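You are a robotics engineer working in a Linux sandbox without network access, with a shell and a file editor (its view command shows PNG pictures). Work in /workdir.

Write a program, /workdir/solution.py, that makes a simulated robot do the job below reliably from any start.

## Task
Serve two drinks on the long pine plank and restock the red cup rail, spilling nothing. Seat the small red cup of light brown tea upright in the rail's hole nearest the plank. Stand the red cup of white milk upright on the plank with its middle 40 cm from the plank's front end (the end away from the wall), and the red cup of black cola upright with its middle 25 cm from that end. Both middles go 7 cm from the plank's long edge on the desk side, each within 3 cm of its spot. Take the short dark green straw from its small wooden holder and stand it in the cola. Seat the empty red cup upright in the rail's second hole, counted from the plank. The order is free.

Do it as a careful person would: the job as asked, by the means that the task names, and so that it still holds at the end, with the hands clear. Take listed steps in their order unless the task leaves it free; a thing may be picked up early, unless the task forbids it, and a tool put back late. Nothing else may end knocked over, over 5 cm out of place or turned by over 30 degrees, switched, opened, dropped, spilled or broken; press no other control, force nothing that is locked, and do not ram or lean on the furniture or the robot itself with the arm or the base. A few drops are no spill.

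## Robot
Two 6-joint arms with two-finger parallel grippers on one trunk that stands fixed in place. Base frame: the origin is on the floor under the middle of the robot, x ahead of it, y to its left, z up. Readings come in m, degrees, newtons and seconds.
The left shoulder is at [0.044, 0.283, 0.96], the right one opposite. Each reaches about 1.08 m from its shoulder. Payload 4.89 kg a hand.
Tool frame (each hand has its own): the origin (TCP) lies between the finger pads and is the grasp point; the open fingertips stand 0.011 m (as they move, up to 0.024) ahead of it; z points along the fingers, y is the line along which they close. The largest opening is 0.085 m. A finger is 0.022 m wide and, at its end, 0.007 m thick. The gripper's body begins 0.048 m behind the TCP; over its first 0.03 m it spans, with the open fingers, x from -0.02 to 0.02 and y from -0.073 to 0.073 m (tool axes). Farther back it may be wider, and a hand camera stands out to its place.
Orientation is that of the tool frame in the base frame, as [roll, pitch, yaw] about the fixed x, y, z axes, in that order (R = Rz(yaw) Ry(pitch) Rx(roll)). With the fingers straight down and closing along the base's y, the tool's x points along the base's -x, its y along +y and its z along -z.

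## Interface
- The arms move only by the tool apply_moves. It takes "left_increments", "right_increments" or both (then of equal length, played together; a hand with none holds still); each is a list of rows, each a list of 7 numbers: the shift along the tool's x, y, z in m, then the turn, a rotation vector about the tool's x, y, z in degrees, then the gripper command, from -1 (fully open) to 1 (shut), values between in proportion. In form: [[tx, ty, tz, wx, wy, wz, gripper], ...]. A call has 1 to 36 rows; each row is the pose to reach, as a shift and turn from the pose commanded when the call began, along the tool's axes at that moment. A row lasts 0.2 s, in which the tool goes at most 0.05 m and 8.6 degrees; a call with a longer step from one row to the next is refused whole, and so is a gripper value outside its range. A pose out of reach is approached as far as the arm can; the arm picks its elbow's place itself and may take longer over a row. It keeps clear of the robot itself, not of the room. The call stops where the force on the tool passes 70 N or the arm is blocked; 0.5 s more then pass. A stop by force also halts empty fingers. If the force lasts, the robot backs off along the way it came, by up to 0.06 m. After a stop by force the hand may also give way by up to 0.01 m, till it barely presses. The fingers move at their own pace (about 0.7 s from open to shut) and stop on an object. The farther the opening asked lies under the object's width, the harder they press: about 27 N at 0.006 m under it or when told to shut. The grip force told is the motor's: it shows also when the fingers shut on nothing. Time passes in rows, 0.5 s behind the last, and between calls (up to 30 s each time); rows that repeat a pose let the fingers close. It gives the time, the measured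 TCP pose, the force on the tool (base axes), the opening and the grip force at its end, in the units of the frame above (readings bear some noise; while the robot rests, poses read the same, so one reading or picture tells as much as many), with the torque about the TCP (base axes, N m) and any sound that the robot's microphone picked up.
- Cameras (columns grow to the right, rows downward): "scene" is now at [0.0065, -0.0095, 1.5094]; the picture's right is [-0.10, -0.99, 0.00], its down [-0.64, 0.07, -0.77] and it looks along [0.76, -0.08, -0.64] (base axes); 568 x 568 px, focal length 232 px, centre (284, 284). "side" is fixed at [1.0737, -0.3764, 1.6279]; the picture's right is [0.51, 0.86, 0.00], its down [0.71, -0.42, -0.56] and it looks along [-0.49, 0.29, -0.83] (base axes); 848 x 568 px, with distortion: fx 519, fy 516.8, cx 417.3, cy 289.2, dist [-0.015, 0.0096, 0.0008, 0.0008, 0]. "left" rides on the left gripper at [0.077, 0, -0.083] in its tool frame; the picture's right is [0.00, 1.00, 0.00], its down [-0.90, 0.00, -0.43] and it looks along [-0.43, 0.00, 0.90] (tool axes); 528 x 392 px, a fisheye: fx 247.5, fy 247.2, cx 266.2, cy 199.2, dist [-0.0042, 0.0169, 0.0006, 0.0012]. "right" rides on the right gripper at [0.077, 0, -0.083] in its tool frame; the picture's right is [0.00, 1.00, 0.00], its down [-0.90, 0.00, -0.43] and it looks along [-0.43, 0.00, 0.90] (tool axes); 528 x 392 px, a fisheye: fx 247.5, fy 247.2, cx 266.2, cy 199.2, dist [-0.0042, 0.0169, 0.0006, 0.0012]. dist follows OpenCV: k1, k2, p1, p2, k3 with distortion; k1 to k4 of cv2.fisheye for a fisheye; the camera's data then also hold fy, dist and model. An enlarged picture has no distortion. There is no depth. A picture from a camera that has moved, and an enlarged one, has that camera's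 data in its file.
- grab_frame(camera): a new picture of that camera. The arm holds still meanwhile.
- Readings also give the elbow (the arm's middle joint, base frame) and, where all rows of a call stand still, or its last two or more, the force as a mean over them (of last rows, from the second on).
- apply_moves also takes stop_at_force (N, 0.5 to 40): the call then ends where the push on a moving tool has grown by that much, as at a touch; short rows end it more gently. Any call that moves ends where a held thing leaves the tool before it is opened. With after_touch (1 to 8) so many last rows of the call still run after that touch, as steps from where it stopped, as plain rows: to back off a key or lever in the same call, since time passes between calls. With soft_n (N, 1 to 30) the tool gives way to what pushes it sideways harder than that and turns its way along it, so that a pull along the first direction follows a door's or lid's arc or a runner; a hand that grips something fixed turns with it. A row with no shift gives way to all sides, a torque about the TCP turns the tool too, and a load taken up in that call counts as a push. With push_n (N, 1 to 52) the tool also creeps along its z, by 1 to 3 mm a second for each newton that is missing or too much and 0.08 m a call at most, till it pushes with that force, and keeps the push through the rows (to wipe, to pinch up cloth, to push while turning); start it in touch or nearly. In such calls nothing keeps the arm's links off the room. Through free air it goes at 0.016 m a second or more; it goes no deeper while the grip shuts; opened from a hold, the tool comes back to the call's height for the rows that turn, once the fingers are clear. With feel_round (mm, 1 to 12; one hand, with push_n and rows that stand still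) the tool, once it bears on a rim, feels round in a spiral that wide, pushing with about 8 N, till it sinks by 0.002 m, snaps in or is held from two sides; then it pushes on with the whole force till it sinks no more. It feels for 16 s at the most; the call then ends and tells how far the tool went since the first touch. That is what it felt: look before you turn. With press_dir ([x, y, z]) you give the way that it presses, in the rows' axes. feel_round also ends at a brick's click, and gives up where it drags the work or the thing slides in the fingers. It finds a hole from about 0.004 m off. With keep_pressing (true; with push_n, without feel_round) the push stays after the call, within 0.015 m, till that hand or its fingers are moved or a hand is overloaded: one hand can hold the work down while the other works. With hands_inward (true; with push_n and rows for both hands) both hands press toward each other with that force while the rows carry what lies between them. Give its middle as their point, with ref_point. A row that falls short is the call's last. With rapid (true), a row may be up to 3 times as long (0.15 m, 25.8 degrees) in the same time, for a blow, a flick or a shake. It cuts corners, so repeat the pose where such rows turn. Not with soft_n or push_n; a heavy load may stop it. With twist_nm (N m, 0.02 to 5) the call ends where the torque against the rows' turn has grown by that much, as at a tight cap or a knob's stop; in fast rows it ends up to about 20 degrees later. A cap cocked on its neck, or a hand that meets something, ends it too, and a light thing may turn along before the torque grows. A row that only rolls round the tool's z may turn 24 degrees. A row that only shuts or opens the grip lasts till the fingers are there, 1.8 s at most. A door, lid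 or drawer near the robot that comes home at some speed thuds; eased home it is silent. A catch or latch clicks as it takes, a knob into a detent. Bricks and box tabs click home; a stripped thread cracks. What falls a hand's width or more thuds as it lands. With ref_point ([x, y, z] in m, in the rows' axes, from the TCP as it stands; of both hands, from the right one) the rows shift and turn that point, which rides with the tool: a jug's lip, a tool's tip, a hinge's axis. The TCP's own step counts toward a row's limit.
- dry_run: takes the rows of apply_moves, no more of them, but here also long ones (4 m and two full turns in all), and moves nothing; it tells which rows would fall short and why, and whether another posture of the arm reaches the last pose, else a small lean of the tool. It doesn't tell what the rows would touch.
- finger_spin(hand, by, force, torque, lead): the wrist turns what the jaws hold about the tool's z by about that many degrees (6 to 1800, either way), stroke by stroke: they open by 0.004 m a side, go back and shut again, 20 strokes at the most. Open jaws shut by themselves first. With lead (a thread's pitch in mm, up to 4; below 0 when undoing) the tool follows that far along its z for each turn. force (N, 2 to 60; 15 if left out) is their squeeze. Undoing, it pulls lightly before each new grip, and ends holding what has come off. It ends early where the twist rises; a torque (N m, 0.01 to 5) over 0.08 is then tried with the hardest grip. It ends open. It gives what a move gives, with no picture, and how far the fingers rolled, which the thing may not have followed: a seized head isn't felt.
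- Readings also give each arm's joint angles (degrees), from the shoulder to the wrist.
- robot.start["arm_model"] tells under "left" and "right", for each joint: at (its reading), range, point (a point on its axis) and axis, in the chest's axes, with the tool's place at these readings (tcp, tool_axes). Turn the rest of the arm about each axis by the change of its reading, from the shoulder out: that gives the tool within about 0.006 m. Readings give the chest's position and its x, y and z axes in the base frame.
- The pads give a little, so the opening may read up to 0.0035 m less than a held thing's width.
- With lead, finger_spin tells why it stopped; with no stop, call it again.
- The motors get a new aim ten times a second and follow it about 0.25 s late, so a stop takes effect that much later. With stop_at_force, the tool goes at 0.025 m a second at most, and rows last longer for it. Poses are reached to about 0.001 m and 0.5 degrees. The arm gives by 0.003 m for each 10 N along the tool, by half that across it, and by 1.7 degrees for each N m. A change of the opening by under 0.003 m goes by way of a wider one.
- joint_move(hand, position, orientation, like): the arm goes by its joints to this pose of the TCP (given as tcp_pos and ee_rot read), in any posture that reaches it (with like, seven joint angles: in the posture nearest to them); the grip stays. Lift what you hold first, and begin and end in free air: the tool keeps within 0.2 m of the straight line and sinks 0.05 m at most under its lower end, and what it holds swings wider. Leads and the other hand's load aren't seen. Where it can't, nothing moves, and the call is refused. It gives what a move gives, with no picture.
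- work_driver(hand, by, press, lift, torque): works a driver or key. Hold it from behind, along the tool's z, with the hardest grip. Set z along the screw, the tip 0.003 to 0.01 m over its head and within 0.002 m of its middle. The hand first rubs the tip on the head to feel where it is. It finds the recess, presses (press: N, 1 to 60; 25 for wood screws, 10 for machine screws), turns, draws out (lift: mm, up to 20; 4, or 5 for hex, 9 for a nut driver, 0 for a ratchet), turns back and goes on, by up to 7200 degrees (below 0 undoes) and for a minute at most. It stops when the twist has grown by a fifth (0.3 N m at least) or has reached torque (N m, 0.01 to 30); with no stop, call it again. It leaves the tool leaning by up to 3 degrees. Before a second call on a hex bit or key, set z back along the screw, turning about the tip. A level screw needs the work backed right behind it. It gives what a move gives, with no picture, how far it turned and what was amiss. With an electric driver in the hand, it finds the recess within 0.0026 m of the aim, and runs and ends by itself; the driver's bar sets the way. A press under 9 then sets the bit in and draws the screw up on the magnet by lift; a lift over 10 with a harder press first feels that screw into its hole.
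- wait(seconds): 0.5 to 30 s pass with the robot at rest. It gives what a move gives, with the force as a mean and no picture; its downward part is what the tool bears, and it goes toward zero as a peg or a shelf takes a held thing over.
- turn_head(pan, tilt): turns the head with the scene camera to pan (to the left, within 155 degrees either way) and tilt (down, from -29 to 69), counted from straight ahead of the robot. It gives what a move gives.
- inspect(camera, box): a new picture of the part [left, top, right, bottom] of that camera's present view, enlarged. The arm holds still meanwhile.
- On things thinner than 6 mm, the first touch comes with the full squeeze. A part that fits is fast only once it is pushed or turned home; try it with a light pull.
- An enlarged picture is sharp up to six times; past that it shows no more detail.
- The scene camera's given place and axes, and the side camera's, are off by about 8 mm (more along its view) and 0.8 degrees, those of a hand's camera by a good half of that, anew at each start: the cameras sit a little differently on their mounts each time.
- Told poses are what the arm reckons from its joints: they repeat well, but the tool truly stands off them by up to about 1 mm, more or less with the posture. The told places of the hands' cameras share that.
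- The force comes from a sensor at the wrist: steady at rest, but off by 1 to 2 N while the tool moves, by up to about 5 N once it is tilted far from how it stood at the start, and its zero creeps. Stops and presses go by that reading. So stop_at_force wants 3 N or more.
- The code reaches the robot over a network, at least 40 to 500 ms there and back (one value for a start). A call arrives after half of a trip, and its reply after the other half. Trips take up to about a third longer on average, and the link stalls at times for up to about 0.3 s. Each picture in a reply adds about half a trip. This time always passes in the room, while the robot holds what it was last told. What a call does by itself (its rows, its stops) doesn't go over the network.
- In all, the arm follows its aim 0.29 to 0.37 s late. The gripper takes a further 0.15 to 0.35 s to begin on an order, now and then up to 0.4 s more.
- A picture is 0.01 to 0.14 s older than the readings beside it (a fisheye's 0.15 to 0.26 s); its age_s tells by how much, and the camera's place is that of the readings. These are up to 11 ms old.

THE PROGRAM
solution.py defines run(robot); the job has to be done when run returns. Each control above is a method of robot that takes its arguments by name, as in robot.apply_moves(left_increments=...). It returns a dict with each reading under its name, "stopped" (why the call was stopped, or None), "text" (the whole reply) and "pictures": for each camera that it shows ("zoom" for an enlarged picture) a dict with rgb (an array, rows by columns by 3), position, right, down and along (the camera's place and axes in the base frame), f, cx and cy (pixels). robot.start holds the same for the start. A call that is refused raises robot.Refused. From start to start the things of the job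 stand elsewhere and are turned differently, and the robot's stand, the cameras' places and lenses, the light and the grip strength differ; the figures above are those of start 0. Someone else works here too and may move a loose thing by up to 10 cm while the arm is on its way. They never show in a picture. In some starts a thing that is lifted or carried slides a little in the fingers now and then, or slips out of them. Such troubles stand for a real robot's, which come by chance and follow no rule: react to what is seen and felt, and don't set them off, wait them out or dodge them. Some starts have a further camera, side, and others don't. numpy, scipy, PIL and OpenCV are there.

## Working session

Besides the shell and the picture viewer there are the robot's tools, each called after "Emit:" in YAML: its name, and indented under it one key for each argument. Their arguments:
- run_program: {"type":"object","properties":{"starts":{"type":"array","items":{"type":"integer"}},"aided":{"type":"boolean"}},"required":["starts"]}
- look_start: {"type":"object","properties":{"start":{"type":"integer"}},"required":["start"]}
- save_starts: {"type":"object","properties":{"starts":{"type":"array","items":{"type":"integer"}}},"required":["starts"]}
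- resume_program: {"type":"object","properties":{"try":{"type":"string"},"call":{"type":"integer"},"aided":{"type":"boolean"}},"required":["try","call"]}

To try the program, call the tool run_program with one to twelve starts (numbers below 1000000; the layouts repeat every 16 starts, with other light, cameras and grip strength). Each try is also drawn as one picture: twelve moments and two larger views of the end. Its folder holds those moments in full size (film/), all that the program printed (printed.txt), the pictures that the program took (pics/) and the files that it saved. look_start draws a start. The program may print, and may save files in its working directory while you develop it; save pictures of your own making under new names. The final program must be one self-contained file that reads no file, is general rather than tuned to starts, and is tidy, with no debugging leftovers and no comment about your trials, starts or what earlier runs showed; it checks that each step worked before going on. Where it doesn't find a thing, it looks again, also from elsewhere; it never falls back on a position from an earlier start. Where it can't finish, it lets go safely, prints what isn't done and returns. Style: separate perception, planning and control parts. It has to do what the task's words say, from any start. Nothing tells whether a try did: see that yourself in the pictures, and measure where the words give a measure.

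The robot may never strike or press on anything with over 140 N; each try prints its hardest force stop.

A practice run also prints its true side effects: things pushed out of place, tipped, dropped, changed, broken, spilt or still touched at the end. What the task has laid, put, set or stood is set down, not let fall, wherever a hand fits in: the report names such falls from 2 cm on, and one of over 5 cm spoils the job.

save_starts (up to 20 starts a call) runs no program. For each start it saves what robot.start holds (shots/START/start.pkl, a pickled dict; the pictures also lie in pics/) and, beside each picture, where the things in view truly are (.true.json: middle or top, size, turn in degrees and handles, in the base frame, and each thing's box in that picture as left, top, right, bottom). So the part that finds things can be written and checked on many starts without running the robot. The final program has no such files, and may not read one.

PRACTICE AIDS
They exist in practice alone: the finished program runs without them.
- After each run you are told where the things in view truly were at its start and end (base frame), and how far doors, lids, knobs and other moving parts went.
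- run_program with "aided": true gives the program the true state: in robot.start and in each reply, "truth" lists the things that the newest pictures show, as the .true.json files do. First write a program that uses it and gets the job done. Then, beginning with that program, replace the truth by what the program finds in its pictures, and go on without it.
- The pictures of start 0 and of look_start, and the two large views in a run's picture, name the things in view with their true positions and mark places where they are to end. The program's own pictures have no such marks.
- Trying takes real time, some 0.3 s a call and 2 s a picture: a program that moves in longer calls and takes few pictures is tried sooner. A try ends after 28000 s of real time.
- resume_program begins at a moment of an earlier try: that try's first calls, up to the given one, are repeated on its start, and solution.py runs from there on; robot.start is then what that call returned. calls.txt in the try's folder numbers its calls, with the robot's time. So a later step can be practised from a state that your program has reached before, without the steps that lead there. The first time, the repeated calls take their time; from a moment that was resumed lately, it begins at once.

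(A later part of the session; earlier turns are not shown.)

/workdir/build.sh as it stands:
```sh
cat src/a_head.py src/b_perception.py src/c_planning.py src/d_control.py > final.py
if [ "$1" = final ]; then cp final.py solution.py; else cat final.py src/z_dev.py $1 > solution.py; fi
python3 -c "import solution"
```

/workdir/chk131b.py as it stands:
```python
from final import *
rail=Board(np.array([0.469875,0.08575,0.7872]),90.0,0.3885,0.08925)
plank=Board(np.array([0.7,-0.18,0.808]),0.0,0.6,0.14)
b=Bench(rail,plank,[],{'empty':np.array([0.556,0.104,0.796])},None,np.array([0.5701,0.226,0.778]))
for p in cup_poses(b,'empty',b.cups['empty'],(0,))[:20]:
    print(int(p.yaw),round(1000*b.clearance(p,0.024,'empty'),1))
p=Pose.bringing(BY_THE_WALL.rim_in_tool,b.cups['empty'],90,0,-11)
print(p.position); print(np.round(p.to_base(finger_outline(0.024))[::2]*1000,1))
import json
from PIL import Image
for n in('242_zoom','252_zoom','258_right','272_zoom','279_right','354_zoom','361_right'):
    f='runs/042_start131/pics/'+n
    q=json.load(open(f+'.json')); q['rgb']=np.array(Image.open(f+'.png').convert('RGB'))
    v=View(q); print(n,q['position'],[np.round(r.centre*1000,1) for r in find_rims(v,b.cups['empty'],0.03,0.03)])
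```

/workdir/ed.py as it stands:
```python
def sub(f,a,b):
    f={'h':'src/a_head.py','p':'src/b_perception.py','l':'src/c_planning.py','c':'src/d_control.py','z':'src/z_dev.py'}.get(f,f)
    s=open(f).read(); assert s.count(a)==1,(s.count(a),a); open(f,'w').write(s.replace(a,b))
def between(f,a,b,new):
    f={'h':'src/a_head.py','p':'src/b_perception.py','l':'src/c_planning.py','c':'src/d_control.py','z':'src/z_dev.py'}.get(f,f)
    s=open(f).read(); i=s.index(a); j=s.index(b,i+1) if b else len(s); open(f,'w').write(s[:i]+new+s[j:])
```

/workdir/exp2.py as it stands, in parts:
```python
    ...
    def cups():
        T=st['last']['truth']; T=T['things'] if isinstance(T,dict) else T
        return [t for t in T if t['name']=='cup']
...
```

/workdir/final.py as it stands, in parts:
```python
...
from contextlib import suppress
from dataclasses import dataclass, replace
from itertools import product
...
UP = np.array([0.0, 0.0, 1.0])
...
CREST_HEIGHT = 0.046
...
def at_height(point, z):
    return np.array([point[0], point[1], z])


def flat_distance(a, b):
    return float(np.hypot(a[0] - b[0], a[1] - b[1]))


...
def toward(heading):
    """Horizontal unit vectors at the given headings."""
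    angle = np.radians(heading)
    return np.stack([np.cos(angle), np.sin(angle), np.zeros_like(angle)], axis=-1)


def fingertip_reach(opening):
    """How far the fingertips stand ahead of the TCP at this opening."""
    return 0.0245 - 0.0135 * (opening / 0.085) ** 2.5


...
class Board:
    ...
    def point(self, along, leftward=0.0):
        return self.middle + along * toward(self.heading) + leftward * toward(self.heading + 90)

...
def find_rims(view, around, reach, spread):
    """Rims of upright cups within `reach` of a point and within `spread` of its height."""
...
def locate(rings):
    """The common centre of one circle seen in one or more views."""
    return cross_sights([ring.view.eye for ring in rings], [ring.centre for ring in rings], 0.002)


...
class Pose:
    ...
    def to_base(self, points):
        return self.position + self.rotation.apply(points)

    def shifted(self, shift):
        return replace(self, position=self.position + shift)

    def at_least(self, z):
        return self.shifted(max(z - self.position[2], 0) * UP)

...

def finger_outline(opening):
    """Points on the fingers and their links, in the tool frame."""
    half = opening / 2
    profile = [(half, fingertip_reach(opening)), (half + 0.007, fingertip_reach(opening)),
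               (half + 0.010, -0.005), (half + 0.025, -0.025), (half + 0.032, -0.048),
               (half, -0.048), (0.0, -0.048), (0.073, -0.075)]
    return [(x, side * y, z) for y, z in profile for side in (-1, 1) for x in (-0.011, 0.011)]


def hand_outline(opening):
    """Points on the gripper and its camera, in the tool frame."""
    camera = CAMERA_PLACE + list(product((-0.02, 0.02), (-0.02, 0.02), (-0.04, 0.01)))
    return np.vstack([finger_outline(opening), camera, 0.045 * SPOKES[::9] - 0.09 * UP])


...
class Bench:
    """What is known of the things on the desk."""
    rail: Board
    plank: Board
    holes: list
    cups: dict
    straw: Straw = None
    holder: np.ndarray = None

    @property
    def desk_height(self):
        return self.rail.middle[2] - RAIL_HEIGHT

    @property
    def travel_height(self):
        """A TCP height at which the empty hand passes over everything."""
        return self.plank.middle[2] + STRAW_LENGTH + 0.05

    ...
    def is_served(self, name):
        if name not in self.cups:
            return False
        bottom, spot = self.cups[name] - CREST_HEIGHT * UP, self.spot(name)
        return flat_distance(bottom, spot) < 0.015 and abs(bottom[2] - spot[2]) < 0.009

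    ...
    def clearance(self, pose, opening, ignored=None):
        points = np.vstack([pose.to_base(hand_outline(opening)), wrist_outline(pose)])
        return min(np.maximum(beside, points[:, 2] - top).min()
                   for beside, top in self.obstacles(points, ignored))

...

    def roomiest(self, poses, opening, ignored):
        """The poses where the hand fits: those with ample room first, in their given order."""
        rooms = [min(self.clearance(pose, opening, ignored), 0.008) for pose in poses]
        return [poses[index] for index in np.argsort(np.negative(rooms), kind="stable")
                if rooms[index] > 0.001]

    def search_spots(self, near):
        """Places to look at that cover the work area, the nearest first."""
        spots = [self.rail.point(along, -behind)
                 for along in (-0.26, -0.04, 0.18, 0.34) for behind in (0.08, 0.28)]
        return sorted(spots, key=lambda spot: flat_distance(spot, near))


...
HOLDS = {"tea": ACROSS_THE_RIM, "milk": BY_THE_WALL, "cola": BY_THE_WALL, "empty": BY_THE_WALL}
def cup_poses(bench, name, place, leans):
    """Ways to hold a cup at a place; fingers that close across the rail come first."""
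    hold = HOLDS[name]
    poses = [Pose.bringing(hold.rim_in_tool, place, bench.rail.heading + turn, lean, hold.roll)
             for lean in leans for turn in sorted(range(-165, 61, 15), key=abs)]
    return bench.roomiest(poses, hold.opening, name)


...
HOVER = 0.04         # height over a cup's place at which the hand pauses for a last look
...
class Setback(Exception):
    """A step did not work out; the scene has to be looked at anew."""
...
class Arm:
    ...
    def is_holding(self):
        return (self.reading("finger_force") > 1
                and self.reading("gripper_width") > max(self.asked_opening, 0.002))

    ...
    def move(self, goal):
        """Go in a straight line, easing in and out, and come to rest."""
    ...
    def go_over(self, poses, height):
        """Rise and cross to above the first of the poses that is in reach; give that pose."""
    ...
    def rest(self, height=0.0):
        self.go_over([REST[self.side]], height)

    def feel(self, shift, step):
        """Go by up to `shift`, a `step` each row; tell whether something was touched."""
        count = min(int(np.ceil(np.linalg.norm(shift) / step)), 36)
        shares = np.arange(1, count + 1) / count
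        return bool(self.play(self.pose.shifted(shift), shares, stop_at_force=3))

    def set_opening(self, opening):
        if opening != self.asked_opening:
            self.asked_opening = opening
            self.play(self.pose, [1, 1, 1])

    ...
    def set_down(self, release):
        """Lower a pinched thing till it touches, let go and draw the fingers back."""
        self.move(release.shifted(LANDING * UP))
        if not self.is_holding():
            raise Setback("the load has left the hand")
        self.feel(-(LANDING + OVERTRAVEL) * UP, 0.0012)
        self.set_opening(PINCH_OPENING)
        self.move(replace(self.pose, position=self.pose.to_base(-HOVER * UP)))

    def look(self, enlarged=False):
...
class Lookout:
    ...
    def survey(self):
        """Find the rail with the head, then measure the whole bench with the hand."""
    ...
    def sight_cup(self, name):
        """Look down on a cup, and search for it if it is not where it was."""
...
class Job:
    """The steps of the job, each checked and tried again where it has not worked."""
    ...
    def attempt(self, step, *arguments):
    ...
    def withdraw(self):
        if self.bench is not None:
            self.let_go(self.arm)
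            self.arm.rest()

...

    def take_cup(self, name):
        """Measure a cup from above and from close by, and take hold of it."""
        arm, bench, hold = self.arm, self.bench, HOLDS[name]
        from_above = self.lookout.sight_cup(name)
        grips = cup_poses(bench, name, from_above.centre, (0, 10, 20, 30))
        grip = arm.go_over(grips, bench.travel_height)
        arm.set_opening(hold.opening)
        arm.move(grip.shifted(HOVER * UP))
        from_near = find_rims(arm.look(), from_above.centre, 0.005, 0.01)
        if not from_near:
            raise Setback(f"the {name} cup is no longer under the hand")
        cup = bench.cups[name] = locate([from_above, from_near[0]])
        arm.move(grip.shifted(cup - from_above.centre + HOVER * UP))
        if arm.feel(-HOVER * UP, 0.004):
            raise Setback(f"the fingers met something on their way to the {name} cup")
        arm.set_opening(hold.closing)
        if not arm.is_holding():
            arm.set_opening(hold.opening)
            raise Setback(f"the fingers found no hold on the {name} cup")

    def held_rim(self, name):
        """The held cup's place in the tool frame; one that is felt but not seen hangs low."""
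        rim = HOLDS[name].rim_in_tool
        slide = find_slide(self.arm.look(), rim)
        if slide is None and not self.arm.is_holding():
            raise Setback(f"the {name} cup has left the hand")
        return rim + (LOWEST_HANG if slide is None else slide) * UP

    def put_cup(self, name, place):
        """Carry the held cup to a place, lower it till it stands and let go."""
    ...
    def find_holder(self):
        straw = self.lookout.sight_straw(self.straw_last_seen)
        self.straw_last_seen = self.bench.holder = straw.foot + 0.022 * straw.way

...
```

```bash
cd /workdir && cp -r src bak/src_run042 && python3 - <<'EOF'
from ed import *
sub('h','from dataclasses import dataclass, replace','from dataclasses import dataclass, field, replace')
sub('l','''    def at_least(self, z):''','''    def drawn_back(self, distance):
        return replace(self, position=self.to_base(-distance * UP))

    def at_least(self, z):''')
between('l','def finger_outline','def hand_outline','''def finger_outline(opening):
    """Points on the fingers and their links, in the tool frame."""
    half, tip = opening / 2, fingertip_reach(opening)
    profile = [(half, tip), *np.linspace((half + 0.007, tip), (half + 0.011, -0.005), 7),
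               (half + 0.018, -0.015), (half + 0.025, -0.025), (half + 0.032, -0.048),
               (half, -0.048), (0.0, -0.048), (0.073, -0.075)]
    return [(x, side * y, z) for y, z in profile for side in (-1, 1) for x in (-0.011, 0.011)]


''')
sub('l','''    holder: np.ndarray = None
''','''    holder: np.ndarray = None
    failed_grips: list = field(default_factory=list)
''')
between('l','    def roomiest','    def search_spots','''    def failures_like(self, grip):
        return sum(flat_distance(grip.position, failed.position) < 0.03
                   and abs(grip.yaw - failed.yaw) < 50 for failed in self.failed_grips)

    def roomiest(self, poses, opening, ignored):
        """The poses where the hand fits: those with ample room first, in their given order."""
        rooms = [min(self.clearance(pose, opening, ignored), 0.008) for pose in poses]
        return [poses[index] for index in np.argsort(np.negative(rooms), kind="stable")
                if rooms[index] > 0.001]

''')
sub('c','''        self.move(replace(self.pose, position=self.pose.to_base(-HOVER * UP)))''','''        self.move(self.pose.drawn_back(HOVER))''')
between('c','    def take_cup','    def held_rim','''    def take_cup(self, name):
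        """Measure a cup from above and from close by, and take hold of it."""
        arm, bench = self.arm, self.bench
        from_above = self.lookout.sight_cup(name)
        grips = cup_poses(bench, name, from_above.centre, (0, 10, 20, 30))
        grip = arm.go_over(sorted(grips, key=bench.failures_like), bench.travel_height)
        arm.set_opening(HOLDS[name].opening)
        arm.move(grip.shifted(HOVER * UP))
        from_near = find_rims(arm.look(), from_above.centre, 0.005, 0.01)
        try:
            if not from_near:
                raise Setback(f"the {name} cup is not seen under the hand")
            bench.cups[name] = locate([from_above, from_near[0]])
            self.close_on_cup(name, grip.shifted(bench.cups[name] - from_above.centre))
        except Setback:
            bench.failed_grips.append(grip)
            raise

    def close_on_cup(self, name, grip):
        arm, hold = self.arm, HOLDS[name]
        arm.move(grip.drawn_back(HOVER))
        if arm.feel(grip.position - arm.pose.position, 0.004):
            raise Setback(f"the fingers met something on their way to the {name} cup")
        arm.set_opening(hold.closing)
        if not arm.is_holding():
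            arm.set_opening(hold.opening)
            raise Setback(f"the fingers found no hold on the {name} cup")

''')
EOF
sh build.sh && python3 chk131b.py | head -17; cat exp11.py
```

```text
30 11.0
150 11.0
15 19.6
0 22.7
-15 22.7
-30 22.7
-45 22.7
-60 22.7
-75 22.7
45 5.2
135 5.2
90 2.7
60 2.4
120 2.4
75 1.2
105 1.2
[0.536 0.104 0.799]

def _run(robot):
    job=Job(robot); arm=job.arm
    job.helper.rest(); job.lookout.survey(); bench=job.bench
    job.straw_last_seen = bench.rail.point(bench.rail.length / 2, -0.1); job.find_holder()
    home=bench.cups['empty'].copy()
    for n in ('tea','milk','cola'): job.attempt(job.serve,n) or job.attempt(job.serve,n)
    G=globals(); cp=G['cup_poses']
    for h,lean in ((36,30),(0,30),(70,30),(-90,0),(180,0),(115,10)):
        place=at_height(home+(0.1 if h!=115 else 0.085)*toward(h),bench.desk_height+CREST_HEIGHT)
        G['cup_poses']=lambda b,n,p,l:cp(b,n,p,[lean])
        ok=(job.attempt(job.take_cup,'empty') or job.attempt(job.take_cup,'empty')) and job.attempt(job.put_cup,'empty',place)
        G['cup_poses']=cp
        if not ok: print('COULD NOT PLACE',h); continue
        bench.cups['empty']=home
        for n in range(3):
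            if job.attempt(job.serve,'empty'): print('SERVED',h,round(flat_distance(place,ARM_ROOT),3),'try',n,[k for k in bench.cups if not bench.is_served(k)]); break
        else: print('FAILED',h,place); break
    job.withdraw()
```

```bash
cd /workdir && cat > exp14.py <<'EOF'

def _run(robot):
    job=Job(robot); arm=job.arm
    rng=np.random.default_rng(int(robot.start['pictures']['scene']['rgb'].sum()))
    job.helper.rest(); job.lookout.survey(); bench=job.bench
    job.straw_last_seen = bench.rail.point(bench.rail.length / 2, -0.1); job.find_holder()
    home=bench.cups['empty'].copy()
    for n in ('tea','milk','cola'): job.attempt(job.serve,n) or job.attempt(job.serve,n)
    xr=bench.rail.middle[0]+0.046+0.0245; yp=bench.plank.middle[1]+bench.plank.width/2+0.0245; U=rng.uniform
    places={'rail':(xr+U(0.001,0.02),U(yp+0.04,yp+0.2)),'plank':(xr+U(0.05,0.22),yp+U(0.002,0.025)),'corner':(xr+U(0.001,0.025),yp+U(0.002,0.025)),
       'holder':(bench.holder+U(0.062,0.075)*toward(U(-100,-10)))[:2],'railholder':(xr+U(0.001,0.02),bench.holder[1]-U(0.062,0.075))}
    for h,p in places.items():
        place=at_height(p,bench.desk_height+CREST_HEIGHT)
        ok=(job.attempt(job.take_cup,'empty') or job.attempt(job.take_cup,'empty')) and job.attempt(job.put_cup,'empty',place)
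        if not ok: print('COULD NOT PLACE',h)
        bench.cups['empty']=home
        for n in range(4):
            if job.attempt(job.serve,'empty'): print('SERVED',h,round(1000*(p[0]-xr)),round(1000*(p[1]-yp)),'try',n,[k for k in bench.cups if not bench.is_served(k)]); break
        else: print('FAILED',h,place); break
    job.withdraw()
EOF
sh build.sh exp14.py
```

```text
(no output)
```

Emit:
run_program:
  starts: [131,0,1,5,9,10]
  aided: true

```text
start 131: the program ran to its end; ended at 782 s after 477 calls; force stops 0; side effects: none; picture: runs/045_start131/film.png
truly, at the start (base frame, m): blue-marked cup middle [0.543, -0.176, 0.832], turned 10.0 degrees; fourth cup rail hole top [0.467, -0.065, 0.775], turned -90.0 degrees; cup middle [0.469, 0.028, 0.799], turned 10.0 degrees; serving plank top [0.7, -0.18, 0.808], turned -90.0 degrees; cup middle [0.463, 0.116, 0.799], turned -40.0 degrees; short stirring straw middle [0.571, 0.225, 0.791], turned -50.0 degrees; cup middle [0.643, 0.068, 0.774], turned -80.0 degrees; third cup rail hole top [0.469, 0.028, 0.775], turned -90.0 degrees; straw holder middle [0.568, 0.229, 0.764], turned -50.0 degrees; usb connector middle [0.788, 0.253, 0.755], turned -74.0 degrees
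truly, at the end (base frame, m): blue-marked cup middle [0.467, -0.066, 0.799], turned 11.0 degrees; fourth cup rail hole top [0.467, -0.065, 0.775], turned -90.0 degrees; cup middle [0.802, -0.179, 0.832], turned 12.0 degrees; serving plank top [0.7, -0.18, 0.808], turned -90.0 degrees; cup middle [0.651, -0.18, 0.832], turned -38.0 degrees; short stirring straw middle [0.571, 0.225, 0.791], turned -50.0 degrees; cup middle [0.469, 0.028, 0.799], turned -86.0 degrees; third cup rail hole top [0.469, 0.028, 0.775], turned -90.0 degrees
truly, parts that move: tripod head knob turns from 0 (shut) to 270 (open) degrees: 0 at the start, 0 to 0 on the way, 0 at the end; tripod head plate turns from 0 (shut) to 180 (open) degrees: 0 at the start, 0 to 0 on the way, 0 at the end
SERVED rail 11 151 try 0 []
SERVED plank 124 15 try 0 []
SERVED corner 2 22 try 0 []
SERVED holder 90 268 try 0 []
SERVED railholder 14 247 try 0 []

start 0: the program ran to its end; ended at 805 s after 498 calls; force stops 0; side effects: none; picture: runs/045_start0/film.png
truly, at the start (base frame, m): blue-marked cup middle [0.601, -0.274, 0.832], turned -116.0 degrees; fourth cup rail hole top [0.567, -0.115, 0.775], turned -90.0 degrees; cup middle [0.569, -0.022, 0.799], turned 10.0 degrees; serving plank top [0.8, -0.23, 0.808], turned -90.0 degrees; cup middle [0.563, 0.066, 0.799], turned -40.0 degrees; short stirring straw middle [0.671, 0.175, 0.791], turned -50.0 degrees; cup middle [0.726, 0.007, 0.774], turned 129.0 degrees; third cup rail hole top [0.569, -0.022, 0.775], turned -90.0 degrees; straw holder middle [0.668, 0.179, 0.764], turned -50.0 degrees
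truly, at the end (base frame, m): blue-marked cup middle [0.567, -0.116, 0.799], turned -116.0 degrees; fourth cup rail hole top [0.567, -0.115, 0.775], turned -90.0 degrees; cup middle [0.902, -0.231, 0.832], turned 11.0 degrees; serving plank top [0.8, -0.23, 0.808], turned -90.0 degrees; cup middle [0.753, -0.231, 0.832], turned -39.0 degrees; short stirring straw middle [0.671, 0.175, 0.791], turned -50.0 degrees; cup middle [0.569, -0.021, 0.799], turned 46.0 degrees; third cup rail hole top [0.569, -0.022, 0.775], turned -90.0 degrees
truly, parts that move: tripod head plate turns from 0 (shut) to 180 (open) degrees: 0 at the start, 0 to 0 on the way, 0 at the end; tripod head knob turns from 0 (shut) to 270 (open) degrees: 0 at the start, 0 to 0 on the way, 0 at the end
Setback: the empty cup is not seen under the hand.
SERVED rail 6 193 try 1 []
SERVED plank 80 6 try 0 []
SERVED corner 12 12 try 0 []
SERVED holder 81 263 try 0 []
SERVED railholder 4 247 try 0 []

start 1: the program ran to its end; ended at 758 s after 514 calls; force stops 0; side effects: none; picture: runs/045_start1/film.png
truly, at the start (base frame, m): blue-marked cup middle [0.649, -0.148, 0.832], turned 139.0 degrees; fourth cup rail hole top [0.567, -0.065, 0.775], turned -90.0 degrees; cup middle [0.569, 0.028, 0.799], turned 10.0 degrees; serving plank top [0.8, -0.18, 0.808], turned -90.0 degrees; cup middle [0.563, 0.116, 0.799], turned -40.0 degrees; short stirring straw middle [0.671, 0.225, 0.791], turned -50.0 degrees; cup middle [0.754, 0.077, 0.774], turned -37.0 degrees; third cup rail hole top [0.569, 0.028, 0.775], turned -90.0 degrees; straw holder middle [0.668, 0.229, 0.764], turned -50.0 degrees; barrel connector middle [0.892, 0.298, 0.755], turned -115.0 degrees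; usb connector middle [0.888, 0.253, 0.755], turned -74.0 degrees
truly, at the end (base frame, m): blue-marked cup middle [0.566, -0.066, 0.799], turned 141.0 degrees; fourth cup rail hole top [0.567, -0.065, 0.775], turned -90.0 degrees; cup middle [0.901, -0.181, 0.832], turned 12.0 degrees; serving plank top [0.8, -0.18, 0.808], turned -90.0 degrees; cup middle [0.752, -0.181, 0.832], turned -40.0 degrees; short stirring straw middle [0.671, 0.225, 0.791], turned -50.0 degrees; cup middle [0.57, 0.027, 0.799], turned -88.0 degrees; third cup rail hole top [0.569, 0.028, 0.775], turned -90.0 degrees
truly, parts that move: tripod head knob turns from 0 (shut) to 270 (open) degrees: 0 at the start, 0 to 0 on the way, 0 at the end; tripod head plate turns from 0 (shut) to 180 (open) degrees: 0 at the start, 0 to 0 on the way, 0 at the end; hole punch lever turns from 0 (shut) to 20 (open) degrees: -0 at the start, -0 to -0 on the way, -0 at the end
Setback: the empty cup is not seen under the hand.
SERVED rail 7 127 try 1 []
SERVED plank 175 24 try 0 []
SERVED corner 24 11 try 0 []
SERVED holder 96 275 try 0 []
SERVED railholder 3 246 try 0 []

start 5: the program ran to its end; ended at 862 s after 481 calls; force stops 0; side effects: none; picture: runs/045_start5/film.png
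truly, at the start (base frame, m): blue-marked cup middle [0.603, -0.192, 0.832], turned 4.0 degrees; fourth cup rail hole top [0.517, -0.115, 0.775], turned -90.0 degrees; cup middle [0.519, -0.022, 0.799], turned 10.0 degrees; serving plank top [0.75, -0.23, 0.808], turned -90.0 degrees; cup middle [0.513, 0.066, 0.799], turned -40.0 degrees; short stirring straw middle [0.621, 0.175, 0.791], turned -50.0 degrees; cup middle [0.73, 0.02, 0.774], turned -90.0 degrees; third cup rail hole top [0.519, -0.022, 0.775], turned -90.0 degrees; straw holder middle [0.618, 0.179, 0.764], turned -50.0 degrees; usb connector middle [0.838, 0.203, 0.755], turned -74.0 degrees; barrel connector middle [0.842, 0.248, 0.755], turned -115.0 degrees
truly, at the end (base frame, m): blue-marked cup middle [0.517, -0.116, 0.799], turned 5.0 degrees; fourth cup rail hole top [0.517, -0.115, 0.775], turned -90.0 degrees; cup middle [0.851, -0.23, 0.832], turned 11.0 degrees; serving plank top [0.75, -0.23, 0.808], turned -90.0 degrees; cup middle [0.701, -0.23, 0.832], turned -40.0 degrees; short stirring straw middle [0.621, 0.175, 0.791], turned -50.0 degrees; cup middle [0.519, -0.023, 0.799], turned -88.0 degrees; third cup rail hole top [0.519, -0.022, 0.775], turned -90.0 degrees
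truly, parts that move: tripod head knob turns from 0 (shut) to 270 (open) degrees: 0 at the start, 0 to 0 on the way, 0 at the end; tripod head plate turns from 0 (shut) to 180 (open) degrees: 0 at the start, 0 to 0 on the way, 0 at the end
SERVED rail 16 96 try 0 []
SERVED plank 131 9 try 0 []
SERVED corner 9 19 try 0 []
SERVED holder 98 295 try 0 []
SERVED railholder 17 243 try 0 []

start 9: the program ran to its end; ended at 740 s after 479 calls; force stops 0; side effects: none; picture: runs/045_start9/film.png
truly, at the start (base frame, m): blue-marked cup middle [0.537, -0.159, 0.832], turned -142.0 degrees; fourth cup rail hole top [0.467, -0.015, 0.775], turned -90.0 degrees; cup middle [0.469, 0.078, 0.799], turned 10.0 degrees; serving plank top [0.7, -0.13, 0.808], turned -90.0 degrees; cup middle [0.463, 0.166, 0.799], turned -40.0 degrees; short stirring straw middle [0.571, 0.275, 0.791], turned -50.0 degrees; cup middle [0.694, 0.112, 0.774], turned -129.0 degrees; third cup rail hole top [0.469, 0.078, 0.775], turned -90.0 degrees; straw holder middle [0.568, 0.279, 0.764], turned -50.0 degrees; usb connector middle [0.788, 0.303, 0.755], turned -74.0 degrees; barrel connector middle [0.792, 0.348, 0.755], turned -115.0 degrees
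truly, at the end (base frame, m): blue-marked cup middle [0.467, -0.017, 0.799], turned -142.0 degrees; fourth cup rail hole top [0.467, -0.015, 0.775], turned -90.0 degrees; cup middle [0.801, -0.129, 0.832], turned 11.0 degrees; serving plank top [0.7, -0.13, 0.808], turned -90.0 degrees; cup middle [0.652, -0.13, 0.832], turned -40.0 degrees; short stirring straw middle [0.571, 0.275, 0.791], turned -50.0 degrees; cup middle [0.469, 0.078, 0.799], turned -114.0 degrees; third cup rail hole top [0.469, 0.078, 0.775], turned -90.0 degrees
truly, parts that move: tripod head knob turns from 0 (shut) to 270 (open) degrees: 0 at the start, 0 to 0 on the way, 0 at the end; tripod head plate turns from 0 (shut) to 180 (open) degrees: 0 at the start, 0 to 0 on the way, 0 at the end
SERVED rail 4 89 try 0 []
SERVED plank 166 10 try 0 []
SERVED corner 8 15 try 0 []
SERVED holder 62 257 try 0 []
SERVED railholder 7 248 try 0 []

start 10: the program ran to its end; ended at 741 s after 480 calls; force stops 0; side effects: none; picture: runs/045_start10/film.png
truly, at the start (base frame, m): blue-marked cup middle [0.603, -0.131, 0.832], turned 95.0 degrees; fourth cup rail hole top [0.517, -0.065, 0.775], turned -90.0 degrees; cup middle [0.519, 0.028, 0.799], turned 10.0 degrees; serving plank top [0.75, -0.18, 0.808], turned -90.0 degrees; cup middle [0.513, 0.116, 0.799], turned -40.0 degrees; short stirring straw middle [0.621, 0.225, 0.791], turned -50.0 degrees; cup middle [0.752, 0.062, 0.774], turned 93.0 degrees; third cup rail hole top [0.519, 0.028, 0.775], turned -90.0 degrees; straw holder middle [0.618, 0.229, 0.764], turned -50.0 degrees
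truly, at the end (base frame, m): blue-marked cup middle [0.516, -0.066, 0.799], turned 90.0 degrees; fourth cup rail hole top [0.517, -0.065, 0.775], turned -90.0 degrees; cup middle [0.851, -0.179, 0.832], turned 12.0 degrees; serving plank top [0.75, -0.18, 0.808], turned -90.0 degrees; cup middle [0.701, -0.181, 0.832], turned -41.0 degrees; short stirring straw middle [0.621, 0.225, 0.791], turned -50.0 degrees; cup middle [0.518, 0.028, 0.799], turned 91.0 degrees; third cup rail hole top [0.519, 0.028, 0.775], turned -90.0 degrees
truly, parts that move: tripod head knob turns from 0 (shut) to 270 (open) degrees: 0 at the start, 0 to 0 on the way, 0 at the end; tripod head plate turns from 0 (shut) to 180 (open) degrees: 0 at the start, 0 to 0 on the way, 0 at the end
SERVED rail 19 86 try 0 []
SERVED plank 175 20 try 0 []
SERVED corner 13 8 try 0 []
SERVED holder 25 247 try 0 []
SERVED railholder 1 237 try 0 []
```

```bash
cd /workdir && grep -h "STOP" runs/045_*/trace.txt | awk '{print $3}' | sort | uniq -c; grep -h "find_slide" runs/045_*/trace.txt | sort | uniq -c | sort -k3 | awk '{printf "%s:%s ",$3,$1}'; echo; python3 - <<'EOF'
from PIL import Image, ImageDraw
import glob
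fs=sorted(glob.glob('runs/042_start130/pics/*.png'))
fs=[f for f in fs if int(f.split('/')[-1][:3])>=165][:30]
o=Image.new('RGB',(6*220,5*180))
for i,f in enumerate(fs):
    im=Image.open(f).convert('RGB'); im.thumbnail((220,180)); ImageDraw.Draw(im).text((3,3),f.split('/')[-1],fill='yellow'); o.paste(im,(i%6*220,i//6*180))
o.save('v130.png')
EOF
```

```text
     30 _run>put_cup>feel
     49 serve>serve_cup>put_cup>feel
(-0.5):24 (-1.0):23 (-1.5):12 (-2.0):8 (-2.5):11 (-3.0):4 (-3.5):1 (-4.0):3 (-4.5):1 (-7.5):2 (0.0):10 (0.5):20 (1.0):11 (1.5):9 (2.0):3 (2.5):3 (3.0):2 (3.5):8 (4.0):3 
```

View /workdir/v130.png

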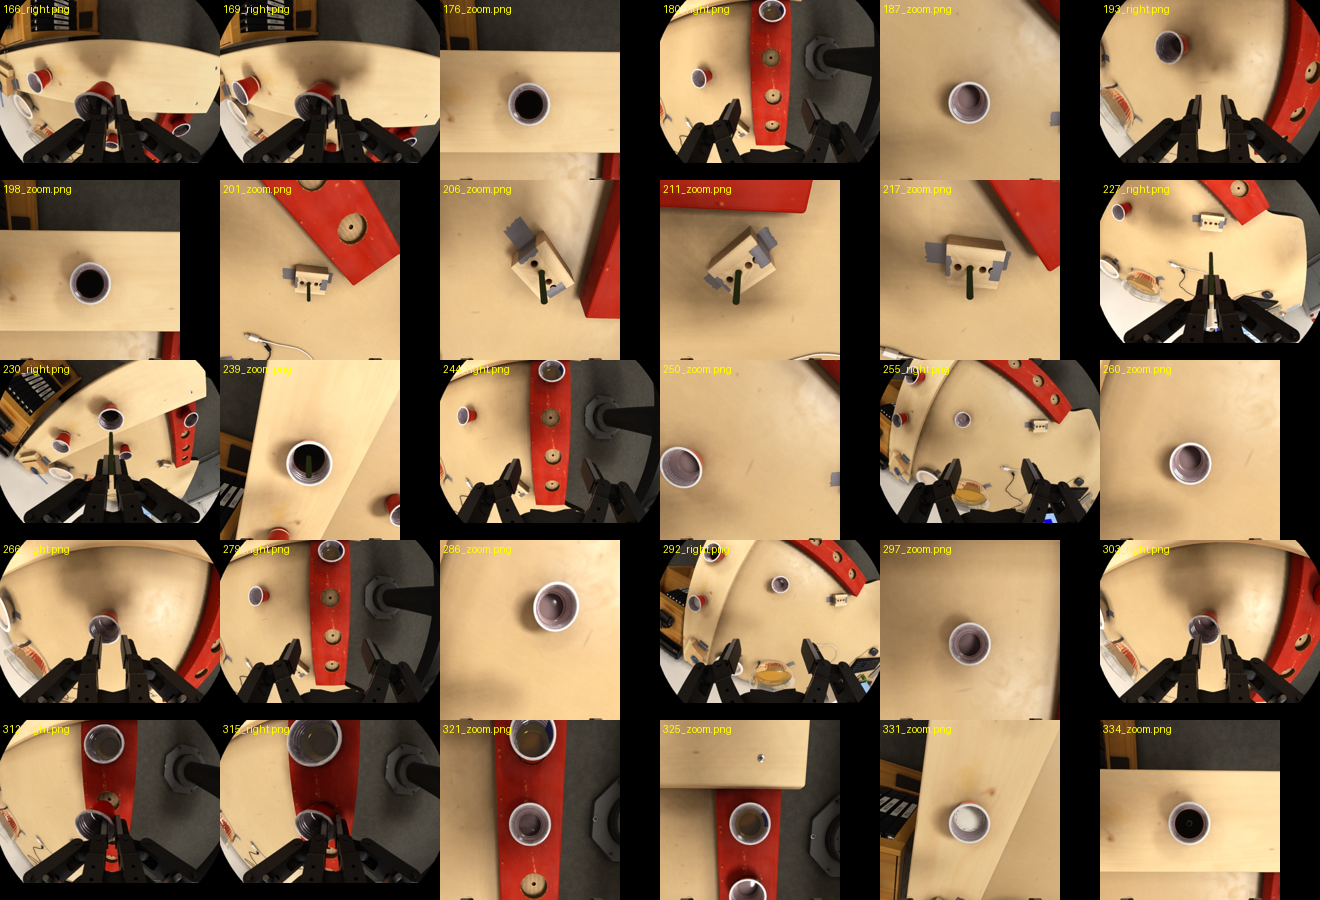

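```bash
cd /workdir && sh build.sh final && awk 'length>100' solution.py | wc -l && cmp final.py solution.py && cp -r src bak/src_run046
```

```text
0
```

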